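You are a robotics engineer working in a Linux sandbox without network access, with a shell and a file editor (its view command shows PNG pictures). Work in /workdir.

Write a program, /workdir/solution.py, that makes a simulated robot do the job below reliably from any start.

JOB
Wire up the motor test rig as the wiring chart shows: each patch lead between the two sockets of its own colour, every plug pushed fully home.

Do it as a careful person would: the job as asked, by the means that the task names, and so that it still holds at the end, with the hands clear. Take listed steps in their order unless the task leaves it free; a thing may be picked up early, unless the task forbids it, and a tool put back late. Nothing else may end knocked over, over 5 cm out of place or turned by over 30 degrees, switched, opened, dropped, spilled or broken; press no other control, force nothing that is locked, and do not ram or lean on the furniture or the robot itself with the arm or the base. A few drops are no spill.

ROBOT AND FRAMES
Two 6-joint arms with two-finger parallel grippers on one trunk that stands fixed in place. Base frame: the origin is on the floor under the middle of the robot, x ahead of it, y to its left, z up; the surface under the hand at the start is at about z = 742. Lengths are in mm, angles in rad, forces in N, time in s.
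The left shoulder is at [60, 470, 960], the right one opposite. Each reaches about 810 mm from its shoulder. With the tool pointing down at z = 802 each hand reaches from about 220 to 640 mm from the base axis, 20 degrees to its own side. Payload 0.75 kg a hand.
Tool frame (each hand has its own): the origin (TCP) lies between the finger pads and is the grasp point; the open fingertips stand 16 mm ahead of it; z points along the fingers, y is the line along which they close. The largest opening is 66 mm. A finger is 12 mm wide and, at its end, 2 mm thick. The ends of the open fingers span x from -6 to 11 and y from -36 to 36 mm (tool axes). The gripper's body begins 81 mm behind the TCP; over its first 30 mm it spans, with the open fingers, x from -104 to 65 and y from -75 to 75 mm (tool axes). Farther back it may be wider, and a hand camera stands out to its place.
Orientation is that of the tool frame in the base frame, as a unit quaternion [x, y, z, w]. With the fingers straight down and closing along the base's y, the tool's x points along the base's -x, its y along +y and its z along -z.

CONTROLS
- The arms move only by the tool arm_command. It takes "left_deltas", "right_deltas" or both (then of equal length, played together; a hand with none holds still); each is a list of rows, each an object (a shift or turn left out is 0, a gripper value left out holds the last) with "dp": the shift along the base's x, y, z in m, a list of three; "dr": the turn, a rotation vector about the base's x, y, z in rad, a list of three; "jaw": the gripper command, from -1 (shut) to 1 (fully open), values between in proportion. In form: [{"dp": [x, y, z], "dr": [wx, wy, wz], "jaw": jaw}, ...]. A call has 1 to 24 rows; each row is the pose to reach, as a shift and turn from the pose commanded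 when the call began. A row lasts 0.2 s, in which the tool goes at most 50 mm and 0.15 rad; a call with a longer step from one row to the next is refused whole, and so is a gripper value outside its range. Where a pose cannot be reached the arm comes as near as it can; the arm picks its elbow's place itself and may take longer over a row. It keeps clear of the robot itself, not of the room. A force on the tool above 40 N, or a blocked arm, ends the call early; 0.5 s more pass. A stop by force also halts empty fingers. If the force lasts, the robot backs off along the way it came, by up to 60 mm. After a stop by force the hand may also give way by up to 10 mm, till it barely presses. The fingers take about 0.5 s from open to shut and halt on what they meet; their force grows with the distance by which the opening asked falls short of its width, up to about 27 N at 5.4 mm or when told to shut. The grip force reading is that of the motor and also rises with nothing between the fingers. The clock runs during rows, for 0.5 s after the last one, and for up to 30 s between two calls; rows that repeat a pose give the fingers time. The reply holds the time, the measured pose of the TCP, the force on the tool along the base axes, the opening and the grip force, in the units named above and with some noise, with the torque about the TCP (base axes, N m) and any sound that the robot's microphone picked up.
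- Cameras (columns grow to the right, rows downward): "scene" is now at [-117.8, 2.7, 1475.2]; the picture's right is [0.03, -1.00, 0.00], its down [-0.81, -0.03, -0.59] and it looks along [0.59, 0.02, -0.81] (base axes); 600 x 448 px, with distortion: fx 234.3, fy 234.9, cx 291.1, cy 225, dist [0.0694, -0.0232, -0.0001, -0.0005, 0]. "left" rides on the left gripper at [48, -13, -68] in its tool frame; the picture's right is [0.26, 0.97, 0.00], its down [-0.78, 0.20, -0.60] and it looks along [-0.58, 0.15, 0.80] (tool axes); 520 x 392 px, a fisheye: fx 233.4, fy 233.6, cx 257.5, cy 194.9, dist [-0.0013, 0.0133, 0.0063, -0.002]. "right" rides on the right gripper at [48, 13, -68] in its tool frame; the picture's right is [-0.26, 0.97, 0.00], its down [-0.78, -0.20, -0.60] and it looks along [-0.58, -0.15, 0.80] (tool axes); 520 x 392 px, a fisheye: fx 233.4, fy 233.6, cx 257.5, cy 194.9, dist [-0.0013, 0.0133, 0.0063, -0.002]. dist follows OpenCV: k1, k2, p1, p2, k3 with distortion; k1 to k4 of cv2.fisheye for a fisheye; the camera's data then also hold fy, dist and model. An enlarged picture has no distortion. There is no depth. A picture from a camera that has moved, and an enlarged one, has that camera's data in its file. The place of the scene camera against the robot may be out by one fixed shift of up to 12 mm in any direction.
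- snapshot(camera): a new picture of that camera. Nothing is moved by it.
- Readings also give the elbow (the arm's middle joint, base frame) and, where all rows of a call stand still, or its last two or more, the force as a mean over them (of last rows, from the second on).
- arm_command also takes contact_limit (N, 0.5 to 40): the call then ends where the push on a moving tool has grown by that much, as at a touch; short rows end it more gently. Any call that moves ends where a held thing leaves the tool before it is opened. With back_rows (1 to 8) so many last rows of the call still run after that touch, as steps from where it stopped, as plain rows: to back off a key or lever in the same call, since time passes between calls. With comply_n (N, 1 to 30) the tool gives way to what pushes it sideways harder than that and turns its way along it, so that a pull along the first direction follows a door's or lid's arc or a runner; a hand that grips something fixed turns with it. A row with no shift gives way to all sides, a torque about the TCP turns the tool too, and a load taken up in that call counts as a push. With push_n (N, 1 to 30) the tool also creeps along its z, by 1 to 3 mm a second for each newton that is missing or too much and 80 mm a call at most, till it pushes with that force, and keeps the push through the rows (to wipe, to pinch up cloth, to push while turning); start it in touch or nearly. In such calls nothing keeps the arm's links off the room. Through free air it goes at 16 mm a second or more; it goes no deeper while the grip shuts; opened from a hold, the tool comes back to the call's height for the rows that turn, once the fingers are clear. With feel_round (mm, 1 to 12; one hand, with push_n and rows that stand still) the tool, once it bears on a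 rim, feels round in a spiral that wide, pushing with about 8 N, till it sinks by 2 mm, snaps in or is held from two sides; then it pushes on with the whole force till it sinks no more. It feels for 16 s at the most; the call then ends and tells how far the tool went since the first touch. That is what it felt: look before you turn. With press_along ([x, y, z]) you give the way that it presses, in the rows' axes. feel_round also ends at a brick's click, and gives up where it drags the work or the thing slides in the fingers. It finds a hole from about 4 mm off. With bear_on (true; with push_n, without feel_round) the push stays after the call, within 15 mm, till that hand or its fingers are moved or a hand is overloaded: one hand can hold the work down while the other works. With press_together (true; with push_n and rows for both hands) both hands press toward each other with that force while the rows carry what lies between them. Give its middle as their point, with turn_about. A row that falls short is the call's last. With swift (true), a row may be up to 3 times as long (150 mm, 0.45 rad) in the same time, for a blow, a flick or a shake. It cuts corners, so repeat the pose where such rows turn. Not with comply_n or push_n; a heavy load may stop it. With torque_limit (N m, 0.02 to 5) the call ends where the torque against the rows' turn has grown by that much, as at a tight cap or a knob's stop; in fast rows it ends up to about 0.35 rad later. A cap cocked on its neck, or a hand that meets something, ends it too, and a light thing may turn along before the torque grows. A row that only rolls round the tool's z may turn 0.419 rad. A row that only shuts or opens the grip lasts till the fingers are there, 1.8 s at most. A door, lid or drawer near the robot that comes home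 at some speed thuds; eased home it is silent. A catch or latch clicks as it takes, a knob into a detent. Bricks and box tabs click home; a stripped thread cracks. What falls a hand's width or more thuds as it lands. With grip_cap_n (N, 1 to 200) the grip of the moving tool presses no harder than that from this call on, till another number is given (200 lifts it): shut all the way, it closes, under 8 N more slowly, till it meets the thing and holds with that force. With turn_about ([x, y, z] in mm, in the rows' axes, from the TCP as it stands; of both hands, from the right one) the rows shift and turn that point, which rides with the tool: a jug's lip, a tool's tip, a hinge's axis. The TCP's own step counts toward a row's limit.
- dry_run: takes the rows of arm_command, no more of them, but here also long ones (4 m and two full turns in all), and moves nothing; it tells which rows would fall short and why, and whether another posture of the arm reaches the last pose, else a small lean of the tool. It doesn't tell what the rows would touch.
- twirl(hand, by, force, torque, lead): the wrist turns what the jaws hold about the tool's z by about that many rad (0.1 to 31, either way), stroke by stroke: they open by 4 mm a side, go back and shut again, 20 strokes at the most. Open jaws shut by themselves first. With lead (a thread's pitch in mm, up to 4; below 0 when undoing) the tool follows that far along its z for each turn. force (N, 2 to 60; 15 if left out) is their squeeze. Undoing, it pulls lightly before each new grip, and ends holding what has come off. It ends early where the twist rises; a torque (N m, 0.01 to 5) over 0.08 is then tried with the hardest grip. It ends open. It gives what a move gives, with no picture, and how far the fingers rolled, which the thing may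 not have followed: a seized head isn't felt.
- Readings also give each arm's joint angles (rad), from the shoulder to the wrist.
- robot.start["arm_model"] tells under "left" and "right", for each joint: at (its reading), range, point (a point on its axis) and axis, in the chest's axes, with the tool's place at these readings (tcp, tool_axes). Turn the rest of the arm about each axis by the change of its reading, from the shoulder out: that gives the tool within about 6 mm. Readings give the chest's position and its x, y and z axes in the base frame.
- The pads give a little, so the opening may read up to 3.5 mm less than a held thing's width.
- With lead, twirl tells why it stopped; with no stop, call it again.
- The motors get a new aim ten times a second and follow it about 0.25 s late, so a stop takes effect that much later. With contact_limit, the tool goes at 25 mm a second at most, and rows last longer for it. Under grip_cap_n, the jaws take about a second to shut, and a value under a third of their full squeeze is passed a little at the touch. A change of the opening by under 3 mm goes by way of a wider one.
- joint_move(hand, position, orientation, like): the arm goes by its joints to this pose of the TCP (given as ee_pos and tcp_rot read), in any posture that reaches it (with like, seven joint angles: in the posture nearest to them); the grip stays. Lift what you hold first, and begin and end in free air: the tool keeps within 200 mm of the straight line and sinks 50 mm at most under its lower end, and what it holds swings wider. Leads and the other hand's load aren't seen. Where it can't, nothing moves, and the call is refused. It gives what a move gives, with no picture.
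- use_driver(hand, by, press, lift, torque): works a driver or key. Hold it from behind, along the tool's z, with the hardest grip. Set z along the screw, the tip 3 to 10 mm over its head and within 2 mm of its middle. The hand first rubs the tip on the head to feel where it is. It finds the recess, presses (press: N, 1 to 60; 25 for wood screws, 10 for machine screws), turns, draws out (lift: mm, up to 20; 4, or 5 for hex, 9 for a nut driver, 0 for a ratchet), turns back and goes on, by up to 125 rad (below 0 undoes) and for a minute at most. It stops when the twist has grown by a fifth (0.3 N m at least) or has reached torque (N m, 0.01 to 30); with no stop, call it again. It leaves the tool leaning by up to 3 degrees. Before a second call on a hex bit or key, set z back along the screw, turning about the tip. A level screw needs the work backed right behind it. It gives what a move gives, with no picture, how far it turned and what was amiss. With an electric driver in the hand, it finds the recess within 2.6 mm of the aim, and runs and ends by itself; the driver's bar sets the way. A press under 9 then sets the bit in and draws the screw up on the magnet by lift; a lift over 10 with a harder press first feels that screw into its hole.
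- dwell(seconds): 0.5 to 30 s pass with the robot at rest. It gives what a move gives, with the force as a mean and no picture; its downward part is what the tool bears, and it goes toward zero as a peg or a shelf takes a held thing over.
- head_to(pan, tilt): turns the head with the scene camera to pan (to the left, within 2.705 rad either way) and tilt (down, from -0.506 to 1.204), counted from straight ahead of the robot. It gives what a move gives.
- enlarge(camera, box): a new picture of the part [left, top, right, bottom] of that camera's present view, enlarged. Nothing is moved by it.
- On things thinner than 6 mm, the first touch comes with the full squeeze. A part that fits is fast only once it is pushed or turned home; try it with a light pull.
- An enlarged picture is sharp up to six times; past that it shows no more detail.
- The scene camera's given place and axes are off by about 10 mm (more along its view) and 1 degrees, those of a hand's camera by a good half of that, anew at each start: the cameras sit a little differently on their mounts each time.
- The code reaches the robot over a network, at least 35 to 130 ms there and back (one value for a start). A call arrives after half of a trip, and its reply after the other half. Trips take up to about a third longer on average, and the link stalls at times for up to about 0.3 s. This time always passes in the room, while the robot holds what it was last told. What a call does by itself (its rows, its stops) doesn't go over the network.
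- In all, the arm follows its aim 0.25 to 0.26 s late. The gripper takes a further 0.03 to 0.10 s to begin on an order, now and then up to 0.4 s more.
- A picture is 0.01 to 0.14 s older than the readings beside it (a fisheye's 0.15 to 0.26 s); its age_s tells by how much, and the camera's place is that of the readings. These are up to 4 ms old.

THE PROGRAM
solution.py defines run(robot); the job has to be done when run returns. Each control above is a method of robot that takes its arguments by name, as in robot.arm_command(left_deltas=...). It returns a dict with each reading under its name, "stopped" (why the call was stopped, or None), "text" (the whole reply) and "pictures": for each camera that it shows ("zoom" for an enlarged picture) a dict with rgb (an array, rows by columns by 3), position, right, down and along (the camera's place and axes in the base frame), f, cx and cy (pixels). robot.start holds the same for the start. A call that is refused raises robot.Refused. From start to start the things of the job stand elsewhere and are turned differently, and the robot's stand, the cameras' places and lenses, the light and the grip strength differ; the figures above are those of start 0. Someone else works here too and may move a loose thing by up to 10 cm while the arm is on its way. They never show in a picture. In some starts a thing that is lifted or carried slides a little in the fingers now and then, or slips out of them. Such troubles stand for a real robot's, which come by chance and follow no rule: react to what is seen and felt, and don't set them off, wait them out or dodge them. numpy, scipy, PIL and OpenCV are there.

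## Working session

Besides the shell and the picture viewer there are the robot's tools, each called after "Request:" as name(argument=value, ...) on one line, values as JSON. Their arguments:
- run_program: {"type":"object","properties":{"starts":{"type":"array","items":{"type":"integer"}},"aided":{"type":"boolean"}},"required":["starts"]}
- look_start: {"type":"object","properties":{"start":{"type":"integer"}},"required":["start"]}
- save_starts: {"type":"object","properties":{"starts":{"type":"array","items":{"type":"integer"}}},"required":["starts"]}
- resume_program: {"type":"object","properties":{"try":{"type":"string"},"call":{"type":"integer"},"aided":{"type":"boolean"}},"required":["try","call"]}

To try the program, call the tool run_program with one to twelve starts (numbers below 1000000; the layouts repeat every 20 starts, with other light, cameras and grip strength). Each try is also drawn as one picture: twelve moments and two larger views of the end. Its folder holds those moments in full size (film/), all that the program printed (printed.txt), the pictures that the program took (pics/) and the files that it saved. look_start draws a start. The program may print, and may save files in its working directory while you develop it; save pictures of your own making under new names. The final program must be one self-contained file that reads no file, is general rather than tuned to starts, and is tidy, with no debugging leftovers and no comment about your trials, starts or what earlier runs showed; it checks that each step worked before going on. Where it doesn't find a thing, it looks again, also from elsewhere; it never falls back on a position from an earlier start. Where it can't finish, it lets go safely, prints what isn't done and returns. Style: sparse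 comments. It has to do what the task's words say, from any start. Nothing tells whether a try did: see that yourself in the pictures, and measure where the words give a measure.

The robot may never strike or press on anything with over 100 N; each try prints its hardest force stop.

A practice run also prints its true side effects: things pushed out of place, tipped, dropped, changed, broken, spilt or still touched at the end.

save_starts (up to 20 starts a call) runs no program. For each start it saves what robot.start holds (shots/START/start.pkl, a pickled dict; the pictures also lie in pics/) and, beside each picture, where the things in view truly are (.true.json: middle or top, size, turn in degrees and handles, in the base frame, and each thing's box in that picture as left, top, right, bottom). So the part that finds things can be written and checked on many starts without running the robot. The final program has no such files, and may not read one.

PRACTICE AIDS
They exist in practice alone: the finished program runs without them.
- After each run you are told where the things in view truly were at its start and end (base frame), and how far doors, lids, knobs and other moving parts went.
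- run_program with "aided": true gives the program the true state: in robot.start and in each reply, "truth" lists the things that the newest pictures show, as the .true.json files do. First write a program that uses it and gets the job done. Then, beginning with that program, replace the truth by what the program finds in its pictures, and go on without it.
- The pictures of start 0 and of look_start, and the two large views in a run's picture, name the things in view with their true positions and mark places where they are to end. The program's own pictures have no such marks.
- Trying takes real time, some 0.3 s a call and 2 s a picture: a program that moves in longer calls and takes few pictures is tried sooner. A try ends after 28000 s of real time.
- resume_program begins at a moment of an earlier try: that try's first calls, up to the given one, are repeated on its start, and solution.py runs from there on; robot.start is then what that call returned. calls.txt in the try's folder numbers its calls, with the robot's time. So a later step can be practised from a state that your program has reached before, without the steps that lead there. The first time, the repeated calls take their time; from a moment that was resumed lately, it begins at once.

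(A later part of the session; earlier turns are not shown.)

```bash
cd /workdir && cat dev/p3_plug.py dev/p4_hand.py
```

```text
from p2_arm import *
#--

# Points of a plug seen from above: along, across, whether they show its colour, weight.
PATTERN = np.array([(a, b, 1, 1) for a in (-11.5, -6, 0, 6, 11.5) for b in (-3.5, 0, 3.5)]
                   + [(a, b, 1, 1) for a in (-17, -23) for b in (-1.3, 1.3)] + [(-29, 0, 1, 2)]
                   + [(a, b, 0, 1.5) for a in (17.5, 22) for b in (-3, 0, 3)]
                   + [(a, b, 0, 0.5) for a in (-10, 0, 10) for b in (-8, 8)]
                   + [(a, b, 0, 0.5) for a in (-19, -25) for b in (-6.5, 6.5)], float)
Fit = namedtuple('Fit', 'pose share misfit')


def lying(x, y, yaw):
    return frame(rot(Z * yaw), (x, y, LYING_Z))


def heading(T):
    return np.arctan2(T[1, 0], T[0, 0])


class TopView:
    """The table as seen from above at the height of lying plugs, a pixel to a millimetre."""

    def __init__(self, views, low, high):
        self.low = np.array(low, float)
        self.P = grid(np.r_[self.low, LYING_Z], X, np.arange(high[0] - low[0]), Y, np.arange(high[1] - low[1]))
        self.rgb, seen = mosaic(views, self.P)
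        self.mat, self.views = mat_colour(self.rgb[seen]), views
        member = memberships(self.rgb, self.mat, COLOURS + ['mat'])
        bare = cv2.blur(member.pop('mat') * seen, (3, 3)) > 0.8
        table = cv2.morphologyEx(bare.astype(np.uint8), cv2.MORPH_CLOSE, np.ones((45, 45))) * seen
        self.member = {c: m * table for c, m in member.items()}

    def best_view(self, point):
        return min(self.views, key=lambda v: np.abs(v.project(point) / v.rgb.shape[1::-1] - 0.5).max())

    def read(self, im, xy):
        uv = (xy - self.low)[..., ::-1].astype(np.float32)
        return cv2.remap(im, uv.reshape(len(uv), -1, 2), None, cv2.INTER_LINEAR).reshape(xy.shape[:-1])

    def plugs(self, colour, allowed=True, least=0.55):
        """Plugs of a colour as (score, pose), the best first."""
        member = cv2.morphologyEx(self.member[colour], cv2.MORPH_CLOSE, np.ones((3, 3)))
        core = cv2.blur(member, (7, 7)) * allowed
        spots = (core > 0.55) & (core >= cv2.dilate(core, np.ones((5, 5))) - 0.12)
        spots[::2, ::2] = spots[1::2, 1::2] = False
        places = self.P[spots][np.argsort(-core[spots])[:1200], :2]
        if not len(places):
            return []
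        yaws = np.arange(0, 2 * np.pi, np.pi / 24)
        offsets = np.stack([PATTERN[:, :2] @ rot(Z * a)[:2, :2].T for a in yaws])
        sign = PATTERN[:, 3] * (2 * PATTERN[:, 2] - 1)
        score = self.read(member, places[:, None, None] + offsets) @ sign / sign[sign > 0].sum()
        found = []
        while score.max() > least and len(found) < 5:
            i, j = np.unravel_index(np.argmax(score), score.shape)
            pose = lying(*places[i], yaws[j])
            found.append((score[i, j], pose))
            d = np.abs((places - places[i]) @ pose[:2, :2])
            score[(d[:, 0] < 24) & (d[:, 1] < 8)] = 0
        return found

    def covered(self, pose, along, across):
        """The share of a patch, given in a lying pose's axes, that each colour covers."""
        xy = apply(pose, grid(np.zeros(3), X, along, Y, across))[..., :2]
        return {c: self.read(m, xy).mean() for c, m in self.member.items()}

    def follow(self, colour, xy, yaw):
        """Follows a cable in steps of 4 mm. Returns lying poses that point the way that it goes on."""
        path, turns = [], np.linspace(-0.6, 0.6, 13)
        while len(path) < CABLE / 4:
            ways = np.c_[np.cos(yaw + turns), np.sin(yaw + turns)]
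            score = self.read(self.member[colour], xy + np.arange(3, 18, 2)[:, None] * ways[:, None]) @ np.linspace(0.2, 0.05, 8)
            best = np.argmax(score - 0.2 * turns ** 2)
            if score[best] < 0.12:
                break
            xy, yaw = xy + 4 * ways[best], yaw + turns[best]
            path.append(lying(*xy, yaw))
        return path


CHAMFER = 0.35
RIMS = [(BARREL_END, BARREL_R - CHAMFER), (-BARREL_END, BARREL_R - CHAMFER), (-BARREL_END, TAIL_R[0]), (TAIL_END, TAIL_R[1]),
        (TAIL_END, 1.8), (TAIL_END - 8, 1.8), (PIN_END, 2), (BARREL_END, 2)]


def plug_bodies(pose):
    """The barrel, tail, cable stub and pin of a plug, each as the points of its two rims."""
    a = np.arange(0, 2 * np.pi, np.pi / 8)
    rims = [np.c_[np.full(len(a), s), r * np.cos(a), r * np.sin(a)] for s, r in RIMS]
    return [apply(pose, np.r_[rims[i], rims[i + 1]]) for i in (0, 2, 4, 6)]


def outline(view, pose):
    """Points of a plug's coloured silhouette in its own frame, with their outward normals in the picture."""
    eye = apply(inverse(pose), view.T[:3, 3])
    angle = np.arctan2(eye[2], eye[1])
    round_ = angle + np.arange(0, 2 * np.pi, np.pi / 16)

    def points(s, r, a):
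        return np.stack(np.broadcast_arrays(s, r * np.cos(a), r * np.sin(a)), -1)

    def shown(P):
        return view.project(apply(pose, P))
    rims = [points(s, r, round_) for s, r in RIMS]
    hulls = [view.project(body) for body in plug_bodies(pose)]
    P, along, part = [], [], []
    for i, count, swell in ((0, 8, CHAMFER), (2, 5, 0)):
        s, r = (np.linspace(RIMS[i], RIMS[i + 1], count + 2)[1:-1] + [0, swell]).T
        for side in (1, -1):
            P.append(points(s, r, angle + side * np.arccos(np.minimum(r / np.hypot(*eye[1:]), 1))))
            along.append(np.tile(X, (count, 1)))
            part += [i // 2] * count
    for i in (0, 1, 3):
        P.append(rims[i])
        along.append(np.cross(X, unit(rims[i] * [0, 1, 1])))
        part += [i // 2] * len(round_)
    P, along, part = np.concatenate(P), np.concatenate(along), np.array(part)
    uv = shown(P)
    normal = unit(shown(P + 0.1 * along) - uv)[:, ::-1] * [1, -1]
    normal *= np.sign(((uv - np.array([h.mean(0) for h in hulls])[part]) * normal).sum(1))[:, None]
    scale = view.f[0] / np.linalg.norm(eye)
    depth = np.array([depth_in(uv + normal * 0.35 * scale, h) for h in hulls])
    keep = (depth.max(0) < 0) & (depth[part, np.arange(len(P))] < -0.25 * scale)
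    return P[keep], normal[keep], scale


def fit_plug(view, colour, pose, spread, mat, covers=(), reaches=(3.5, 2, 1.2, 0.8)):
    """Fits a plug's silhouette. `spread` is the doubt of its pose in its own axes: three shifts, pitch and yaw.
    `covers` are bodies that hide it, or only blend with a black plug if marked as behind it.
    The share is that of the visible outline which lies on an edge of its colour."""
    def moved(y):
        x = y * spread
        return pose @ frame(rot([0, x[3], x[4]]), x[:3])
    y = np.zeros(5)
    for reach in reaches:
        P, normal, scale = outline(view, moved(y))
        uv = view.project(apply(moved(y), P))
        clear = np.ones(len(P), bool)
        for corners, behind in covers:
            if not behind or colour == 'black':
                clear &= depth_in(uv, view.project(corners)) < -0.6 * scale
        P, normal, uv = P[clear], normal[clear], uv[clear]
        if len(P) < 10:
            return Fit(pose, 0, np.inf)
        step = max(0.1 * scale, 0.5)
        w, n = max(int(0.4 * scale / step), 2), int(reach * scale / step) + 2
        t = np.arange(-n - w, n + w + 1) * step
        rgb, ok = view.at(uv[:, None] + t[:, None] * normal[:, None])
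        member = memberships(rgb, mat, [colour])[colour]
        value = np.dstack([rgb / mat, member])
        sums = np.cumsum(np.pad(value, ((0, 0), (1, 0), (0, 0))), 1) / w
        inner, outer = sums[:, w:-w - 1] - sums[:, :-2 * w - 1], sums[:, 2 * w + 1:] - sums[:, w + 1:-w]
        contrast = np.linalg.norm((inner - outer)[..., :3], axis=-1)
        edge = np.sqrt(contrast) * np.maximum(inner - outer, 0)[..., 3] * np.exp(-0.3 * (t[w:-w] / t[-w]) ** 2) * ok[:, w:-w]
        best = np.clip(edge.argmax(1), 1, 2 * n - 1)
        rows = np.arange(len(P))
        near = np.clip(best[:, None] + np.arange(-w // 2, w // 2 + 2), 0, 2 * n)
        weight = contrast[rows[:, None], near] ** 6 + 1e-12
        target = uv + normal * ((t[w:-w][near] * weight).sum(1) / weight.sum(1) + 0.25 * scale * (colour == 'black'))[:, None]
        good = edge[rows, best] > 0.12
        if good.sum() < 8:
            return Fit(pose, 0, np.inf)
        noise = max(0.12 * scale, 0.4)

        def misfit(y):
            return ((view.project(apply(moved(y), P)) - target) * normal).sum(1)[good] / noise
        trust = np.ones(good.sum())
        for _ in range(5):
            e = misfit(y)
            J = np.stack([(misfit(y + 1e-3 * d) - e) / 1e-3 for d in np.eye(5)], 1)
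            y = y - np.linalg.solve(0.25 * (J.T * trust) @ J + np.eye(5), 0.25 * (J.T * trust) @ e + y)
            trust = 1 / (1 + (misfit(y) / (1 + reach)) ** 2)
    e = misfit(y)
    return Fit(moved(y), (np.abs(e) < 3).sum() / len(P), (np.log1p(e * e).sum() + 2.5 * (len(P) - len(e))) / len(P))
from p3_plug import *
#--


def attitude(yaw, tilt):
    """Fingers down and leaning forward by `tilt` degrees."""
    return rot(Z * yaw) @ rot(-Y * np.radians(tilt)) @ np.diag([-1.0, 1, -1])


def enlarge(robot, camera, lens, pose, points, margin=0):
    lens.T = pose
    uv, size = lens.project(np.asarray(points, float)), np.array(lens.rgb.shape[1::-1])
    low, high = np.clip(uv.min(0) - margin, 0, size - 40), np.clip(uv.max(0) + margin, 40, size)
    box = [int(v) for v in (*low, *np.maximum(high, low + 40))]
    return View(robot.enlarge(camera=camera, box=box)['pictures']['zoom'])


class Arm(Geometry):
    """Moves a hand to true poses, making up for the sag and the friction of its joints."""
    STIFFNESS = np.array([74, 230, 230, 40, 72, 14]) * 1000.0

    def __init__(self, robot, hand):
        super().__init__(robot.start, hand)
        self.robot, self.hand, self.side = robot, hand, 1 if hand == 'left' else -1
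        self.lens = View(robot.start['pictures'][hand])
        self.snapped = False
        self.update(robot.start)
        self.start_afresh()

    def update(self, reply):
        self.read = read_pose(reply, self.hand)
        self.q = np.array(reply[self.hand + '_joint angles'])[self.JOINTS]
        self.gap = reply[self.hand + '_finger_gap']
        self.snapped |= 'snap' in str(reply.get('heard'))
        if reply.get('stopped'):
            log('STOP', reply['stopped'])  #dbg
            self.start_afresh()
            self.aim = self.read
        self.force = np.array(reply.get(self.hand + '_mean force') or reply[self.hand + '_wrist_force'])  #dbg
        DBG['t'] = reply['clock']  #dbg

    def start_afresh(self):
        self.slack, self.load = np.zeros(6), np.zeros(6)
        self.aim = self.command(self.read)

    @property
    def pose(self):
        return self.true(self.read, self.q)

    def play(self, q):
        """Half the width of the band in which friction holds each joint."""
        _, axes, points = self.chain(q)
        return np.array([5, 2.5 - 0.023 * np.cross(axes[1], points[4] - points[1])[2], 6.3, 1.2, 1.4, 4]) / 1000

    def command(self, read, load=np.zeros(6)):
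        """The command that holds the tool at this reading while it exerts a force and a torque."""
        q = self.angles(read)
        T, axes, points = self.chain(q)
        elbow, wrist, tool = (np.cross(axes, c - points)[:, 2] / 1e6 for c in (points[2], points[4], T[:3, 3]))
        sag = np.array([0, 75 * elbow[1] - 46 * wrist[1] + 46 * tool[1], 46 * wrist[2] + 2 * tool[2], 55 * tool[3], 62 * tool[4], 0])
        give = np.c_[np.cross(axes, T[:3, 3] - points), axes] @ load / self.STIFFNESS
        return nudge(read, difference(self.chain(q + sag + self.slack * self.play(q) + give)[0], T))

    def line(self, a, b, speed, least):
        """Rows along a straight line. Where the wrist swings far, the hand turns as its joints would by themselves."""
        d, qa, qb = difference(b, a), self.angles(a), self.angles(b)

        def at(share):
            T = nudge(a, d * share)
            return frame(self.chain(qa + share * (qb - qa))[0][:3, :3], T[:3, 3]) if np.abs(qb - qa)[3:].max() > 0.7 else T
        turn = max(np.linalg.norm(difference(at(s + 0.125), at(s))[3:]) for s in np.arange(0, 1, 0.125)) * 8
        size = max(np.linalg.norm(d[:3]) / 34, turn / 0.1, least) / speed
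        steps = np.r_[0.5, np.ones(int(size)), 0.5, 0.2] if size > 1 else np.ones(2)
        return [at(share) for share in np.cumsum(steps) / steps.sum()]

    def move(self, *goals, gap=None, speed=1.0, rest=1, touch=False, load=np.zeros(6)):
        """Goes through the goals, taking up a load on the way. Returns whether it got through without a stop."""
        path, aims = [self.read], []
        for goal in goals:
            path += self.line(path[-1], self.to_read(goal), speed, np.abs(load - self.load)[:3].max() / 6)
        q = np.array([self.angles(T) for T in path])
        for T, step, now in zip(path[1:], np.diff(q, axis=0), np.linspace(self.load, load, len(path))[1:]):
            self.slack = np.clip(self.slack + np.clip(step / 6e-4, -1, 1), -1, 1)
            aims.append(self.command(T, now))
        self.load = load
        aims += aims[-1:] * rest
        for first in range(0, len(aims), 24):
            rows = [dict(dp=list(d[:3] / 1000), dr=list(d[3:])) for d in (difference(a, self.aim) for a in aims[first:first + 24])]
            if gap is not None:
                rows[0]['jaw'] = gap / 33 - 1
            reply = self.robot.arm_command(**{self.hand + '_deltas': rows})
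            self.aim = aims[first + len(rows) - 1]
            self.update(reply)
            note('move', hand=self.hand, goal=path[-1], read=self.read, q=self.q, slack=self.slack, rows=rows, reply=reply)  #dbg
            if reply['stopped']:
                return False
        if not touch:
            if np.linalg.norm(difference(path[-1], path[0])[:3]) < 45:
                self.slack = np.clip(self.slack + (q[-1] - self.angles(self.read)) / self.play(q[-1]), -1, 1)
            self.aim = self.command(self.read)
        return True

    def settle(self, goal, tolerance):
        """Corrects until the fingertips are within a tolerance of the goal's, for each of the tool's axes."""
        for _ in range(3):
            miss = apply(inverse(goal) @ self.pose, 14 * Z) - 14 * Z
            log('  settle', miss)  #dbg
            if (np.abs(miss) < tolerance).all():
                break
            self.move(goal)

    def unwind(self):
        """Turns the wrist back if it has flipped over."""
        q = self.angles(self.read)
        if np.abs(q - self.q).max() > 1:
            log('UNWIND', self.q)  #dbg
            self.update(self.robot.joint_move(hand=self.hand, position=list(self.read[:3, 3]), like=list(np.insert(q, 2, 0)),
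                                              orientation=list(Rot.from_matrix(self.read[:3, :3]).as_quat())))
            self.start_afresh()

    def grip(self, gap):
        self.update(self.robot.arm_command(**{self.hand + '_deltas': [dict(jaw=gap / 33 - 1)]}))

    def snapshot(self):
        return self.place(View(self.robot.snapshot(camera=self.hand)['pictures'][self.hand]), self.q)

    def zoom(self, points, margin=0):
        eye = self.pose @ nudge(self.mount, self.x[21:])
        return self.place(enlarge(self.robot, self.hand, self.lens, eye, points, margin), self.q)

    def fingers(self, view, length=30):
        """Each finger's corners, and whether it is the one on the far side from the camera."""
        return [(apply(view.tool, finger(self.gap, side, length)), side == self.side) for side in (1, -1)]

    def see_tips(self, view, reach):
        rays = [find_fingertip(view, view.tool, self.gap, side, reach) for side in (1, -1)]
        if any(ray is None for ray in rays):
            return False
        self.tips = list(zip(rays, fingertips(self.gap)))
        self.learn()
        return True
```

```bash
cd /workdir && cat dev/p5_bench.py
```

```text
from p4_hand import *
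#--


def hand_points(gap):
    """Points on the outside of the fingers and the gripper's body, in the tool frame."""
    fingers = [finger(gap, side, length)[4:] for length in np.r_[0:45:3, 45:97:8] for side in (1, -1)]
    return np.concatenate(fingers + [list(product(np.linspace(-104, 65, 7), np.linspace(-75, 75, 5), (-81, -111)))])


def sockets_of(colour):
    return [k for k, (c, _) in enumerate(SOCKETS) if c == colour]


class Bench:
    """What is known of the rig and the leads."""

    def __init__(self, robot):
        self.robot, self.lens = robot, View(robot.start['pictures']['scene'])
        self.filled = set()
        self.stands = {}  # for each plug pushed home: how far it has seemed to stand out since
        self.missed = []  # colour and place of each plug that wasn't taken up

    def scene_views(self):
        views = [enlarge(self.robot, 'scene', self.lens, self.eye, [[x, y + d, z] for x, z in ((230, TABLE), (580, 820)) for d in (-200, 200)])
                 for y in self.middle + np.array([330, 0, -330])]
        for v in views:
            v.T = self.eye
        return views

    def survey(self):
        for pan, tilt in ((0, 0.92), (0.2, 0.8), (-0.2, 0.8), (0, 1.05)):
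            self.robot.head_to(pan=pan, tilt=tilt)
            self.eye, self.middle = View(self.robot.snapshot(camera='scene')['pictures']['scene']).told, 0
            rig = find_rig(self.scene_views())
            if rig:
                self.S, self.eye = rig
                self.face, self.middle = self.S[0, 0], self.S[:, 1].mean()
                log('rig', self.S[0])  #dbg
                return True
        return False

    def empty(self, colour):
        return [k for k in sockets_of(colour) if k not in self.filled]

    def anchors(self, colour):
        """Where this lead's cable leaves its seated plugs."""
        return [self.S[k] + (TAIL_END - BARREL_END) * X for k in sockets_of(colour) if k in self.filled]

    def look(self):
        self.top = TopView(self.scene_views(), (200, self.middle - 520), (640, self.middle + 520))
        for k in range(len(SOCKETS)):
            self.check_socket(k)
        self.loose = {colour: self.find_plugs(colour, self.top) for colour in COLOURS}
        log('stands', ' '.join('%d:%.1f' % (k, s[-1]) for k, s in self.stands.items() if s), 'proud', self.proud())  #dbg
        note('look', views=self.top.views, loose=self.loose, S=self.S, home=set(self.filled), stands=self.stands)  #dbg

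    def check_socket(self, k):
        socket, view = self.S[k], self.top.best_view(self.S[k])
        disc = socket + [(DISC_R + 1) * rot(X * a)[:, 1] for a in np.arange(0, 6.3, 0.4)]
        fit = min((fit_plug(view, SOCKETS[k][0], frame(p=socket - (BARREL_END + out) * X), [3, 0.5, 0.05, 0.002, 0.02], self.top.mat,
                            [(disc, False)], (2, 1.2, 0.8)) for out in (0, 4, 8)), key=lambda f: f.misfit)
        if fit.share > 0.55:
            if k not in self.filled: log('FOUND IN', k, fit.share)  #dbg
            self.filled.add(k)
            self.stands.get(k, []).append(socket[0] - BARREL_END - fit.pose[0, 3])
        elif fit.share < 0.3 and k in self.filled and find_socket(view, socket, 2) is not None:
            log('CAME OUT', k, fit.share)  #dbg
            self.filled.remove(k)
            self.stands.pop(k, None)

    def proud(self):
        """The filled sockets whose plugs may not be fully home."""
        def out(stands):
            return stands and (stands[-1] > 2 or np.mean(stands[-2:]) - np.median(stands[:3]) > 0.8)
        return [k for k in sorted(self.filled) if k not in self.stands or out(self.stands[k])]

    def misses(self, colour, plug):
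        return sum(c == colour and np.linalg.norm(place - plug[:3, 3]) < 12 for c, place in self.missed)

    def find_plugs(self, colour, top):
        wanted, found = len(self.empty(colour)), []
        free = (top.P[..., 0] < self.face - 4) | (np.abs(top.P[..., 1] - self.middle) > 335)
        for score, pose in top.plugs(colour, free) if wanted else []:
            fit = fit_plug(top.best_view(pose[:3, 3]), colour, pose, [3, 2, 0.3, 0.02, 0.15], top.mat)
            if score + fit.share > 1.3:
                found.append((score + fit.share - 0.15 * self.misses(colour, fit.pose), fit.pose))
        found.sort(key=lambda f: -f[0])
        if len(found) < wanted or wanted and found[wanted - 1][0] < 1.7: log('look', colour, wanted, np.array([f[0] for f in found]))  #dbg
        return [pose for _, pose in found[:wanted]]

    def clear(self, tool, gap, margin, own=None):
        """Whether the hand keeps off the rig, what stands on it and the seated plugs."""
        P = apply(tool, hand_points(gap))
        height = np.interp(P[:, 0] - self.face, [-margin - 0.01, -margin, 25, 100, 110], [-99, 76, 95, 95, 400])
        height += 45 * (P[:, 0] > self.face + 55) * (np.abs(P[:, 1] - self.S[-4:, 1].mean()) < 45)
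        hit = (np.abs(P[:, 1] - self.middle) < 330) & (P[:, 2] < TABLE + height)
        for k in self.filled - {own}:
            d = P - self.S[k]
            hit |= (d[:, 0] > -43) & (np.hypot(d[:, 1], np.maximum(d[:, 2], 0)) < BARREL_R + 1.5) & (d[:, 2] > -12)
        return not hit.any()

    def clutter(self, colour, plug):
        """How much of each other colour lies where the fingers would close on a plug."""
        return {c: 8 * share for c, share in self.top.covered(plug, np.arange(-8, 11, 2), np.arange(-11, 12)).items() if c != colour}

    def crowding(self, colour, plug):
        """How unfit a place is for leaving a plug."""
        shares = self.top.covered(plug, np.arange(-36, 37, 3), np.arange(-20, 21, 2))
        return 12 * (sum(shares.values()) - shares[colour]) + max(plug[0, 3] - self.face + 120, 0) / 40

    def under(self, colour):
        """For each other colour, over how many steps it lies across this loose lead."""
        path = [T[:2, 3] for p in self.loose[colour] for T in self.top.follow(colour, apply(p, TAIL_END * X)[:2], heading(p) + np.pi)[:42]]
        return {c: (self.top.read(cv2.erode(m, np.ones((2, 2))), np.array([path])) > 0.5).sum() if path else 0 for c, m in self.top.member.items()}

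    def drape(self, colour):
        """Points along which a lead will lie once both its plugs are in."""
        a, b = self.S[sockets_of(colour), :2]
        turn = (a + b) / 2 - [40 + np.sqrt(CABLE ** 2 - (a[1] - b[1]) ** 2) / 2, 0]
        return np.concatenate([np.linspace(end - [65, 0], turn, 20) for end in (a, b)])

    def order(self, late):
        """The leads still to do, in the order in which they get least in each other's way."""
        todo = [c for c in COLOURS if self.empty(c)]
        before = np.zeros((len(todo), len(todo)))
        for i, a in enumerate(todo):
            crowds, drape, under = [self.clutter(a, plug) for plug in self.loose[a]], self.drape(a), self.under(a)
            for j, b in enumerate(todo):
                if a != b:
                    covers = sum(np.exp(-((drape - p[:2, 3]) ** 2).sum(1).min() / 22 ** 2) for p in self.loose[b])
                    before[i, j] = (covers + sum(2 * crowd[b] for crowd in crowds) + min(under[b], 1.5)
                                    + 4 * (a in late) + 2 * (len(self.empty(a)) > len(self.empty(b))) + 0.01 * (j < i))
        best = {(): (0, [])}
        for size in range(1, len(todo) + 1):
            for group in combinations(range(len(todo)), size):
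                rests = [(i, tuple(j for j in group if j != i)) for i in group]
                best[group] = min((before[i, list(rest)].sum() + best[rest][0], [i] + best[rest][1]) for i, rest in rests)
        return [todo[i] for i in best[tuple(range(len(todo)))][1]]

    def cables(self, colour):
        """Follows a lead from each plug in sight. Yields points, pointing to a loose end, with their distance from it."""
        ends = [(apply(p, TAIL_END * X), heading(p), True) for p in self.loose[colour]]
        for tail in self.anchors(colour):
            ray = tail - self.eye[:3, 3]
            ends.append((tail + ray * (LYING_Z - tail[2]) / ray[2], 0, False))
        if not ends:
            core = cv2.blur(self.top.member[colour], (3, 3)) * (self.top.P[..., 0] < self.face - 10)
            start = self.top.P.reshape(-1, 3)[core.argmax()]
            ends = [(start, yaw, False) for yaw in np.arange(0, 6.3, 0.8)]
        for tail, yaw, loose in ends:
            for n, pose in enumerate(self.top.follow(colour, tail[:2], yaw + np.pi), 1):
                if loose and 3 < n < 35:
                    yield pose @ frame(rot(Z * np.pi)), 4 * n, True
                if n > (35 if self.anchors(colour) or loose else 5) and len(self.loose[colour]) < len(self.empty(colour)):
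                    yield pose, CABLE - 4 * n, False
```

```bash
cd /workdir && cat dev/p6_job.py
```

```text
from p5_bench import *
#--

OPEN, LET_GO = 21.0, 17.0
CARRY_Z = TABLE + 83
PIN = PIN_END - BARREL_END
TILTS = {30: 0, 22: 0.3, 38: 0.4, 15: 0.6, 45: 1, 8: 1.2}  # leans of the hand, with their costs
SEARCH = [(0.3, 0.3), (0.3, 0.3), (1.1, 0.9), (-0.9, 0.9), (0.2, -1), (0.2, 1.8), (1.6, -0.5), (-1.4, -0.5), (0, 0)]
Way = namedtuple('Way', 'cost arm tilt plug k')


def box_round(pose, low, high):
    return apply(pose, list(product(*zip(low, high))))


def grasp_pose(plug, tilt):
    """The tool's pose with the fingertips on both sides of a plug's barrel, as low as its underside."""
    R = attitude(heading(plug), tilt)
    return frame(R, plug[:3, 3] - 4.2 * rot(Z * heading(plug))[:, 0] - BARREL_R * Z - R @ [6, 0, 16])


def backed(tool, distance):
    return tool @ frame(p=-distance * Z)


def raised(tool, height):
    return shifted(tool, max(height - tool[2, 3], 0) * Z)


def holds_plug(arm):
    return 8.5 < arm.gap < 11.5


class Job:
    def __init__(self, robot):
        self.arms = [Arm(robot, 'left'), Arm(robot, 'right')]
        self.bench = Bench(robot)
        self.fails, self.pushes = Counter(), Counter()

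    def park(self):
        for arm in self.arms:
            rest = frame(attitude(0, 30), (330, 480 * arm.side, 950))
            for _ in range(3):
                if np.linalg.norm(difference(arm.pose, rest)[:3]) < 40:
                    break
                arm.move(*[raised(arm.pose, 860)] * int(arm.pose[2, 3] < 850), rest, gap=OPEN, rest=0)
                arm.unwind()

    def see_sockets(self, arm, view, reach):
        S, hidden = self.bench.S, [corners for corners, _ in arm.fingers(view, 48)]
        found = {k: find_socket(view, S[k], reach, hidden) for k in range(len(S)) if unit(S[k] - view.T[:3, 3])[0] > 0.55}
        return {k: p for k, p in found.items() if p is not None}

    def calibrate(self, arm):
        """Learns where the hand's camera sits, then how the arm's readings depart from the sockets that it sees."""
        side, S, face = arm.side, self.bench.S, self.bench.face
        for y in (260, 200, 140, 80, 320):
            arm.move(frame(attitude(0, 6), (340, y * side, 880)), gap=OPEN)
            view = arm.zoom(apply(arm.pose, fingertips(OPEN)), 55)
            note('tips', view=view, hand=arm.hand, gap=arm.gap)  #dbg
            if arm.see_tips(view, 14) and arm.see_tips(arm.place(view, arm.q), 2):
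                break
        log(arm.hand, 'mount', arm.x[21:24], y)  #dbg
        end = S[0 if side > 0 else -1, 1] * side
        stations = [(-100, min(end - 50, 250), 870, -0.2, 45), (-130, 50, 860, 0.3, 45), (-70, 20, 840, -0.3, 38),
                    (-60, end / 2, 840, -0.35, 35), (-60, end - 30, 840, 0.3, 30)]
        views = []
        for x, y, z, yaw, most in stations:
            poses = [frame(attitude(yaw * side, tilt), (face + x, y * side, z)) for tilt in range(most, 5, -4)]
            arm.move(poses[np.argmin([arm.strain(pose) + 0.3 * i for i, pose in enumerate(poses)])], gap=66, rest=3)
            view = arm.snapshot()
            found = match_row([view], face, view.T[1, 3], 260, 4, 4) if len(arm.postures) < 2 else self.see_sockets(arm, view, 8)
            log(arm.hand, 'station', len(found), np.mean([found[k] - S[k] for k in found], 0) if found else '', arm.q)  #dbg
            note('station', view=view, hand=arm.hand)  #dbg
            arm.saw(view, found.values(), S[list(found)])
            arm.learn()
            views.append(view)
        arm.postures, arm.sights = [], []
        for view in views:
            found = self.see_sockets(arm, arm.place(view, view.q), 3)
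            arm.saw(view, found.values(), S[list(found)])
        arm.learn()
        e = np.linalg.norm(arm.fit.fun[:-27].reshape(-1, 3), axis=1); x = arm.x  #dbg
        log(arm.hand, len(e), 'res %.1f %.1f' % (np.median(e), e.max()), 'b', x[:3], 'dq', np.degrees(x[3:9]), 'fl', np.degrees(x[10:14]), 'm', x[21:24], np.degrees(x[24:]))  #dbg
        self.park()
        return bool(arm.tips) and len(arm.postures) > 2

    def reach_cost(self, arm, plug, tilt):
        tool = grasp_pose(plug, tilt)
        cost = TILTS[tilt] + max(arm.strain(tool), arm.strain(backed(tool, 50)))
        return cost if cost < np.inf and self.bench.clear(tool, OPEN, 6) else np.inf

    def takes(self, plug):
        """The arms and leans that reach something lying at this pose, with their costs."""
        options = [(self.reach_cost(arm, plug, tilt), arm, tilt) for arm in self.arms for tilt in TILTS]
        return sorted((o for o in options if o[0] < np.inf), key=lambda o: o[0])

    def seat_cost(self, arm, k, tool):
        cost = max(arm.strain(tool), arm.strain(shifted(tool, -48 * X)))
        return cost if cost < np.inf and self.bench.clear(tool, LET_GO, 1.5, k) else np.inf

    def seat_pose(self, arm, k, held):
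        """The cheapest turn of a held plug about its pin that lets the arm seat it, as (cost, the plug's pose)."""
        seats = {roll: frame(rot(-X * np.radians(roll) * arm.side), self.bench.S[k] - BARREL_END * X) for roll in (0, 8, -8, 15, -15, 22)}
        return min(((abs(roll) / 16 + self.seat_cost(arm, k, seat @ inverse(held)), seat) for roll, seat in seats.items()), key=lambda o: o[0])

    def ways(self, colour, plug, k):
        """Ways to take a plug to a socket, the cheapest first. Those that need a stop on the table cost 10 more."""
        return sorted((Way(cost + min(self.seat_pose(arm, k, inverse(grasp_pose(plug, tilt)) @ plug)[0], 10), arm, tilt, plug, k)
                       for cost, arm, tilt in self.takes(plug)), key=lambda w: w.cost)

    def best_way(self, colour):
        bench, options = self.bench, []
        for plug, k in product(bench.loose[colour], bench.empty(colour)):
            socket, misses = bench.S[k], bench.misses(colour, plug)
            cost = 2 * sum(bench.clutter(colour, plug).values()) + 1.5 * misses + np.linalg.norm(socket - plug[:3, 3]) / 400
            for other in (p[:3, 3] for p in bench.loose[colour] if p is not plug):
                # Better not to pass over the lead's other plug, to twist the lead or to drag that plug along.
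                cost += 0.7 * ((socket[1] - plug[1, 3]) * (other[1] - plug[1, 3]) > 0)
                cost += 0.5 * ((k == sockets_of(colour)[0]) != (plug[1, 3] > other[1]))
                cost += max(np.linalg.norm(socket - other) - 0.8 * CABLE, 0) / 60
            options += [w._replace(cost=w.cost + cost + misses % 2 * (w.tilt > 20)) for w in self.ways(colour, plug, k)]
        return min(options, key=lambda w: w.cost, default=None)

    def locate(self, arm, view, colour, plug):
        """Finds a plug in a hand picture; it may lie raised on other leads."""
        fits, ray = [], self.bench.eye[:3, 3] - plug[:3, 3]
        for height in (0, 8, 16, 26):
            fits.append(fit_plug(view, colour, shifted(plug, ray * height / ray[2]), [4, 4, 2, 0.15 if height else 0.04, 0.08],
                                 arm.mat, arm.fingers(view), (5, 3, 1.5, 0.8)))
            if fits[-1].share > 0.8:
                break
        pose, share, _ = min(fits, key=lambda f: f.misfit)
        ray, height = view.T[:3, 3] - pose[:3, 3], pose[2, 3] - LYING_Z
        log('hover', colour, 'share %.2f' % share, 'h %.1f' % height, 'shift', pose[:3, 3] - plug[:3, 3], np.degrees(rotvec(pose[:3, :3] @ plug[:3, :3].T)), 'q', arm.q)  #dbg
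        note('hover', view=view, hand=arm.hand, colour=colour, plug=plug, seen=pose, gap=arm.gap)  #dbg
        if share < 0.5:
            return None
        return lying(*(pose[:3, 3] - ray * height / ray[2])[:2], heading(pose)) if height < 4.5 else pose

    def aim_fingers(self, view, colour, plug, mat):
        """Where along a plug, and how wide on either side of it, the fingers have the most room."""
        along, across = np.arange(-17, 14), np.arange(-15, 15.1, 0.5)
        uv = view.project(apply(plug, grid(-3 * Z, X, along, Y, across)))
        own = depth_in(uv, view.project(np.concatenate(plug_bodies(plug)))) > -0.008 * view.f[0]
        things = sum(m * ~own if c == colour else m for c, m in memberships(view.at(uv)[0], mat).items())
        options = []
        for shift, left, right in product((0, -3, 3, -6), (5, 3, 1.5), (5, 3, 1.5)):
            patch = things[np.abs(along - shift + 1) < 9][:, (across < BARREL_R + left + 2) & (across > -BARREL_R - right - 2)]
            options.append((patch.sum() / 2 + abs(shift) + 6 / left + 6 / right, shift, left, right))
        log('  room', np.array(min(options)))  #dbg
        return min(options)[1:]

    def hover(self, arm, grasp):
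        above = backed(grasp, 50)
        return arm.move(raised(above, 850), above, gap=OPEN, rest=2)

    def descend(self, arm, grasp, gap, tolerance):
        arm.move(backed(grasp, 15), gap=gap)
        arm.settle(backed(grasp, 15), [2.5, tolerance, 4])
        down = arm.move(backed(grasp, 3), shifted(grasp, -2 * Z), speed=0.3, touch=True)
        log('down miss', arm.pose[:3, 3] - grasp[:3, 3], 'tip z %.1f' % (apply(arm.pose, [6, 0, 16])[2] - TABLE), arm.force)  #dbg
        return down and arm.move(arm.pose, touch=True, rest=0)

    def let_go(self, arm, gap):
        arm.grip(gap)
        arm.move(backed(arm.pose, 45), rest=0)

    def pick(self, arm, colour, plug, tilt):
        """Takes hold of a loose plug. Returns its pose in the tool frame, or None."""
        if not self.hover(arm, grasp_pose(plug, tilt)):
            return None
        view = arm.zoom(np.r_[box_round(plug, (-50, -25, 0), (35, 25, 15)), apply(arm.pose, fingertips(OPEN))], 15)
        arm.mat = mat_colour(view.rgb)
        plug = self.locate(arm, view, colour, plug)
        if plug is None:
            return None
        shift, left, right = self.aim_fingers(view, colour, plug, arm.mat)
        gap, grasp = 2 * BARREL_R + left + right, grasp_pose(plug @ frame(p=(shift, (left - right) / 2, 0)), tilt)
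        if self.bench.clear(grasp, gap, 2) and self.descend(arm, grasp, gap, 0.6 + 0.3 * min(left, right)):
            arm.grip(0)
            log('shut', arm.gap, arm.pose[:3, 3] - grasp[:3, 3], arm.force)  #dbg
            if holds_plug(arm):
                held = inverse(frame(grasp[:3, :3], [*arm.pose[:2, 3], grasp[2, 3]])) @ plug
                held[1, 3] = 0
                return held
        self.let_go(arm, gap)
        return None

    def carry(self, arm, goal):
        """Draws the held plug out from under other leads and takes it over them to the goal."""
        start, way = arm.pose, []
        if start[2, 3] < SOCKET_Z - 12:
            start = shifted(start, 28 * unit(start[:3, 0] * [1, 1, 0]) + 3 * Z)
            start[0, 3] = min(start[0, 3], self.bench.face - 85)
            way.append(start)
        way += [raised(start, CARRY_Z), raised(goal, CARRY_Z), goal]
        return arm.move(*way, rest=2) and holds_plug(arm)

    def in_hand(self, arm, view, colour, held):
        """Measures how the plug lies in the fingers."""
        fits = []
        for x, z, pitch in ((0, 0, 0), (5, 0, 0), (-5, 0, 0), (0, 0, 0.2), (0, 0, -0.2), (0, -4, 0), (0, 4, 0), (0, 0, 0.4), (0, 0, -0.4)):
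            guess = view.tool @ held @ frame(rot(Y * pitch), (x, 0, z))
            fits.append(fit_plug(view, colour, guess, [2.5, 0.3, 1.5, 0.08, 0.008], arm.mat, arm.fingers(view)))
            if fits[-1].share > 0.85:
                break
        pose, share, _ = min(fits, key=lambda f: f.misfit)
        seen = inverse(view.tool) @ pose
        log('held share %.2f' % share, (inverse(held) @ seen)[:3, 3], np.degrees(rotvec((inverse(held) @ seen)[:3, :3])), 'q', arm.q)  #dbg
        note('held', view=view, hand=arm.hand, colour=colour, held=held, seen=pose, gap=arm.gap, mat=arm.mat)  #dbg
        return seen if share > 0.5 else held

    def press(self, arm, home, tip, depth, force, rest=3):
        """Aims the pin at a depth while pushing along it. Returns the depth that it has got to."""
        load = force * np.r_[X, np.cross(home[:3, :3] @ tip, X)]
        arm.move(shifted(home, (depth - PIN) * X), load=load, touch=True, rest=rest)
        log('  press', force, '%.1f' % depth, PIN * X + apply(arm.pose, tip) - apply(home, tip), np.degrees(difference(arm.pose, home)[3:]), arm.force, 'SNAP' * arm.snapped)  #dbg
        return PIN + (apply(arm.pose, tip) - apply(home, tip))[0]

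    def push_home(self, arm, home, tip):
        """Pushes harder as long as the pin goes on into the socket, till it snaps home. Returns its depth."""
        arm.snapped, depth = False, PIN + (apply(arm.pose, tip) - apply(home, tip))[0]
        for force, least in ((11, min(depth + 2.5, 7)), (16, 8), (21, 8), (26, 8)):
            depth = self.press(arm, home, tip, min(depth + 2, PIN), force)
            if arm.snapped or depth < least or not holds_plug(arm):
                break
        return self.press(arm, home, tip, min(depth, PIN), 0, 1)

    def plug_in(self, arm, k, held):
        """Carries the held plug to its socket and pushes it home."""
        bench, colour, socket = self.bench, SOCKETS[k][0], self.bench.S[k]
        for attempt, (dy, dz) in enumerate(SEARCH):
            cost, seat = self.seat_pose(arm, k, held)
            if cost == np.inf:
                log('no seat')  #dbg
                return False
            # Stand back and a little aside, so that the camera sees both the plug and the socket.
            look = shifted(seat, -48 * X) @ inverse(held) @ frame(p=0.9 * (arm.mount[1, 3] + arm.x[22]) * Y)
            if not (arm.move(look, rest=2) and holds_plug(arm) if attempt else self.carry(arm, look)):
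                log('lost', arm.gap)  #dbg
                return False
            view = arm.zoom(np.r_[box_round(arm.pose @ held, (-34, -7, -7), (30, 7, 7)), box_round(frame(p=socket), (0, -14, -14), (0, 14, 14))], 8)
            before, held = held, self.in_hand(arm, view, colour, held)
            found = find_socket(view, bench.S[k], 6, [corners for corners, _ in arm.fingers(view, 48)] + plug_bodies(view.tool @ held))
            log('socket', None if found is None else found - bench.S[k], np.array(DBG['sock']))  #dbg
            note('socket', found=found, socket=bench.S[k])  #dbg
            if found is not None:
                socket = found
                arm.saw(view, [found], [bench.S[k]])
            home, tip = shifted(seat, socket - bench.S[k] + [0, dy * arm.side, dz]) @ inverse(held), apply(held, PIN_END * X)
            if np.linalg.norm(difference(held, before)[3:]) > 0.15 or self.seat_cost(arm, k, seat @ inverse(held)) == np.inf:
                continue

            def at(depth):
                return shifted(home, (depth - PIN) * X)
            arm.move(at(-26), at(-12), speed=0.25)
            trace = [apply(arm.pose, tip) - socket]  #dbg
            arm.move(at(-4.5), speed=0.2)
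            trace.append(apply(arm.pose, tip) - socket)  #dbg
            arm.move(at(-1.5), at(3), speed=0.3, touch=True)
            trace.append(apply(arm.pose, tip) - socket)  #dbg
            log('entry', *trace, arm.force)  #dbg
            depth = self.push_home(arm, home, tip)
            trace.append(apply(arm.pose, tip) - socket)  #dbg
            note('entry', trace=trace, tool=arm.pose, held=held, socket=socket, q=arm.q, k=k, off=(dy * arm.side, dz), hand=arm.hand, snapped=arm.snapped, found=found)  #dbg
            if arm.snapped or not holds_plug(arm):
                break
            if depth > 7:
                self.press(arm, home, tip, -3, -12, 1)
            arm.move(at(-14), speed=0.5, touch=True, rest=0)
        if arm.snapped:
            self.let_go(arm, LET_GO)
            bench.filled.add(k)
            bench.stands[k] = []
        arm.learn()
        return arm.snapped

    def put_down(self, arm, k, tilt):
        """Lays the held plug in a free place from which it can be taken to its socket."""
        bench, colour = self.bench, SOCKETS[k][0]
        spots = [lying(x, y, yaw) for x, y, yaw in product((330, 365, 400), bench.middle + np.arange(-360, 361, 20), (0, 0.7, -0.7))]
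        spots = [s for s in spots if all(np.linalg.norm(apply(s, TAIL_END * X) - a) < 0.8 * CABLE for a in bench.anchors(colour))]
        spots.sort(key=lambda s: bench.crowding(colour, s) + abs(s[1, 3] - bench.S[k, 1]) / 200 + abs(heading(s)))
        spots = [s for s in spots if self.reach_cost(arm, s, tilt) < np.inf]
        spot = next((s for s in spots[:40] if self.ways(colour, s, k)[0].cost < 10), spots[0] if spots else None)
        log('put down', None if spot is None else (spot[:2, 3], heading(spot)))  #dbg
        if spot is not None:
            self.carry(arm, shifted(grasp_pose(spot, tilt), 15 * Z))
        if holds_plug(arm):
            arm.move(shifted(arm.pose, (TABLE + 1 - apply(arm.pose, [6, 0, 16])[2]) * Z), speed=0.4, touch=True)
        self.let_go(arm, OPEN)

    def fetch(self, way):
        arm, colour = way.arm, SOCKETS[way.k][0]
        log('== way', colour, 'cost %.1f' % way.cost, way.plug[:2, 3], '%.0f' % np.degrees(heading(way.plug)), 'to', way.k, self.bench.S[way.k, 1].round(), arm.hand, way.tilt)  #dbg
        arm.snapped = False
        held = self.pick(arm, colour, way.plug, way.tilt)
        if held is None:
            self.bench.missed.append((colour, way.plug[:3, 3]))
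            return False
        if self.plug_in(arm, way.k, held):
            return True
        if holds_plug(arm):
            self.put_down(arm, way.k, way.tilt)
        else:
            self.let_go(arm, OPEN)
        return False

    def plan_tug(self, colour):
        """A clear piece of cable near a loose end, and where to draw it so that the plug comes to lie free."""
        bench, grips = self.bench, []
        for pose, length, seen in bench.cables(colour):
            on = bench.top.covered(pose, np.arange(-8, 9, 2), np.arange(-1, 2))[colour]
            beside = sum(bench.top.covered(pose, np.arange(-10, 11, 2), np.r_[-10:-3, 4:11]).values())
            if on > 0.5:
                grips.append((12 * beside + abs(length - 32) / 40 + seen + 2 * bench.misses(colour, pose), pose, length))
        goal_y = bench.S[bench.empty(colour), 1].mean()
        for _, pose, length in sorted(grips, key=lambda g: g[0]):
            options = []
            for facing in (pose, pose @ frame(rot(Z * np.pi))):
                for cost, arm, tilt in self.takes(facing)[:3]:
                    for far, angle in product((130, 100, 70), np.arange(0, 2 * np.pi, np.pi / 8)):
                        way = rot(Z * angle)[:, 0]
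                        end = pose[:3, 3] - far * way
                        rest = lying(*(end + (length - TAIL_END) * way)[:2], angle)
                        slack = all(np.linalg.norm(end - a) < CABLE - length - 50 for a in bench.anchors(colour))
                        if slack and end[0] > 260 and abs(end[1] - bench.middle) < 370:
                            options.append((cost + bench.crowding(colour, rest) + 1.5 * (1 - way @ pose[:3, 0]) + 0.7 * (1 - way[0])
                                            + abs(rest[1, 3] - goal_y) / 300 - far / 100, arm, tilt, facing, -far * way))
            for _, arm, tilt, facing, pull in sorted(options, key=lambda o: o[0]):
                if self.reach_cost(arm, shifted(facing, pull), tilt) < np.inf:
                    return arm, grasp_pose(facing, tilt), pull, pose[:3, 3]
        return None

    def tug(self, colour):
        """Draws a plug that can't be taken out into the open by its cable."""
        plan = self.plan_tug(colour)
        if plan is None:
            log('no tug', colour)  #dbg
            return False
        arm, grasp, pull, place = plan
        log('== tug', colour, place, pull, arm.hand)  #dbg
        self.bench.missed.append((colour, place))
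        if self.hover(arm, grasp):
            if self.descend(arm, grasp, 16, 2):
                arm.grip(0)
                log('tug grip', arm.gap, 'tip z %.1f' % (apply(arm.pose, [6, 0, 16])[2] - TABLE))  #dbg
                if 0.8 < arm.gap < 4.5:
                    arm.move(shifted(grasp, 4 * Z), shifted(grasp, pull + 4 * Z), speed=0.5)
                    log('tugged', arm.gap, arm.pose[:3, 3] - grasp[:3, 3], arm.force)  #dbg
            self.let_go(arm, 16)
        return True

    def push_again(self, k):
        """Takes hold of a plug in its socket and pushes it home."""
        bench = self.bench
        self.pushes[k] += 1
        out = (bench.stands.get(k) or [3])[-1]
        plug = frame(p=bench.S[k] - (BARREL_END + out) * X)
        options = [(cost + dear, arm, seat, held) for tilt, dear in TILTS.items() for held in [inverse(grasp_pose(plug, tilt)) @ plug]
                   for arm in self.arms for cost, seat in [self.seat_pose(arm, k, held)]]
        cost, arm, seat, held = min(options, key=lambda o: o[0])
        log('== again', k, out, cost, arm.hand)  #dbg
        home = seat @ inverse(held)
        grasp = shifted(home, -out * X)
        if cost == np.inf or not self.hover(arm, grasp):
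            return
        if self.descend(arm, shifted(grasp, 2.5 * Z), LET_GO, 1):
            arm.grip(0)
            log('shut', arm.gap, arm.pose[:3, 3] - grasp[:3, 3], arm.force)  #dbg
            if holds_plug(arm):
                self.push_home(arm, home, apply(held, PIN_END * X))
                bench.stands[k] = []
        self.let_go(arm, LET_GO)

    def search(self, colour):
        """Looks for a lead's loose plugs with a hand camera, where its cable was last seen."""
        bench = self.bench
        ends = [(length, pose[:3, 3]) for pose, length, seen in bench.cables(colour) if not seen]
        x, y, _ = min(ends, key=lambda e: e[0])[1] if ends else bench.S[sockets_of(colour)].mean(0) - 120 * X
        pose = frame(attitude(0, 0), (np.clip(x - 40, 260, bench.face - 110), np.clip(y, bench.middle - 400, bench.middle + 400), 900))
        arm = min(self.arms, key=lambda a: a.strain(pose))
        if arm.strain(pose) < np.inf and arm.move(pose, gap=66, rest=2):
            found = bench.find_plugs(colour, TopView([arm.snapshot()], (x - 120, y - 120), (x + 120, y + 120)))
            log('search', colour, x, y, [p[:2, 3] for p in found])  #dbg
            bench.loose[colour] = found or bench.loose[colour]
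        self.park()

    def step(self):
        """Does the next thing that is needed. Returns False when there is none, or none that can be done."""
        bench = self.bench
        order = bench.order([c for c in COLOURS if self.fails[c] >= 4])
        log('order', order)  #dbg
        for colour in (c for c in order if self.fails[c] < 12):
            if not bench.loose[colour]:
                self.search(colour)
            way = self.best_way(colour)
            self.fails[colour] += 1
            if (way is None or self.fails[colour] % 3 == 0) and self.tug(colour):
                return True
            if way is not None:
                if self.fetch(way):
                    self.fails[colour] = 0
                return True
        for k in bench.proud():
            if self.pushes[k] < 3:
                self.push_again(k)
                return True
        return any(self.fails[c] < 12 for c in order)

    def work(self):
        """Returns what is left undone."""
        self.park()
        if not self.bench.survey():
            return ['everything: the rig was not found']
        self.arms = [arm for arm in self.arms if self.calibrate(arm) or self.calibrate(arm)]
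        self.bench.look()
        for _ in range(70):
            if not self.step():
                break
            self.park()
            self.bench.look()
        return ([f'the {c} lead is not plugged in' for c in COLOURS if self.bench.empty(c)]
                + [f'a {SOCKETS[k][0]} plug may not be fully home' for k in self.bench.proud()])


def run(robot):
    DBG['file'], DBG['log'] = open('notes.pkl', 'wb'), open('log.txt', 'w')  #dbg
    job = Job(robot)
    try:
        undone = job.work()
    except robot.Refused as refusal:
        undone = [f'the rest of the wiring: {refusal}']
        job.park()
    print('Not done: ' + '; '.join(undone) if undone else 'All nine leads are plugged in.')
```

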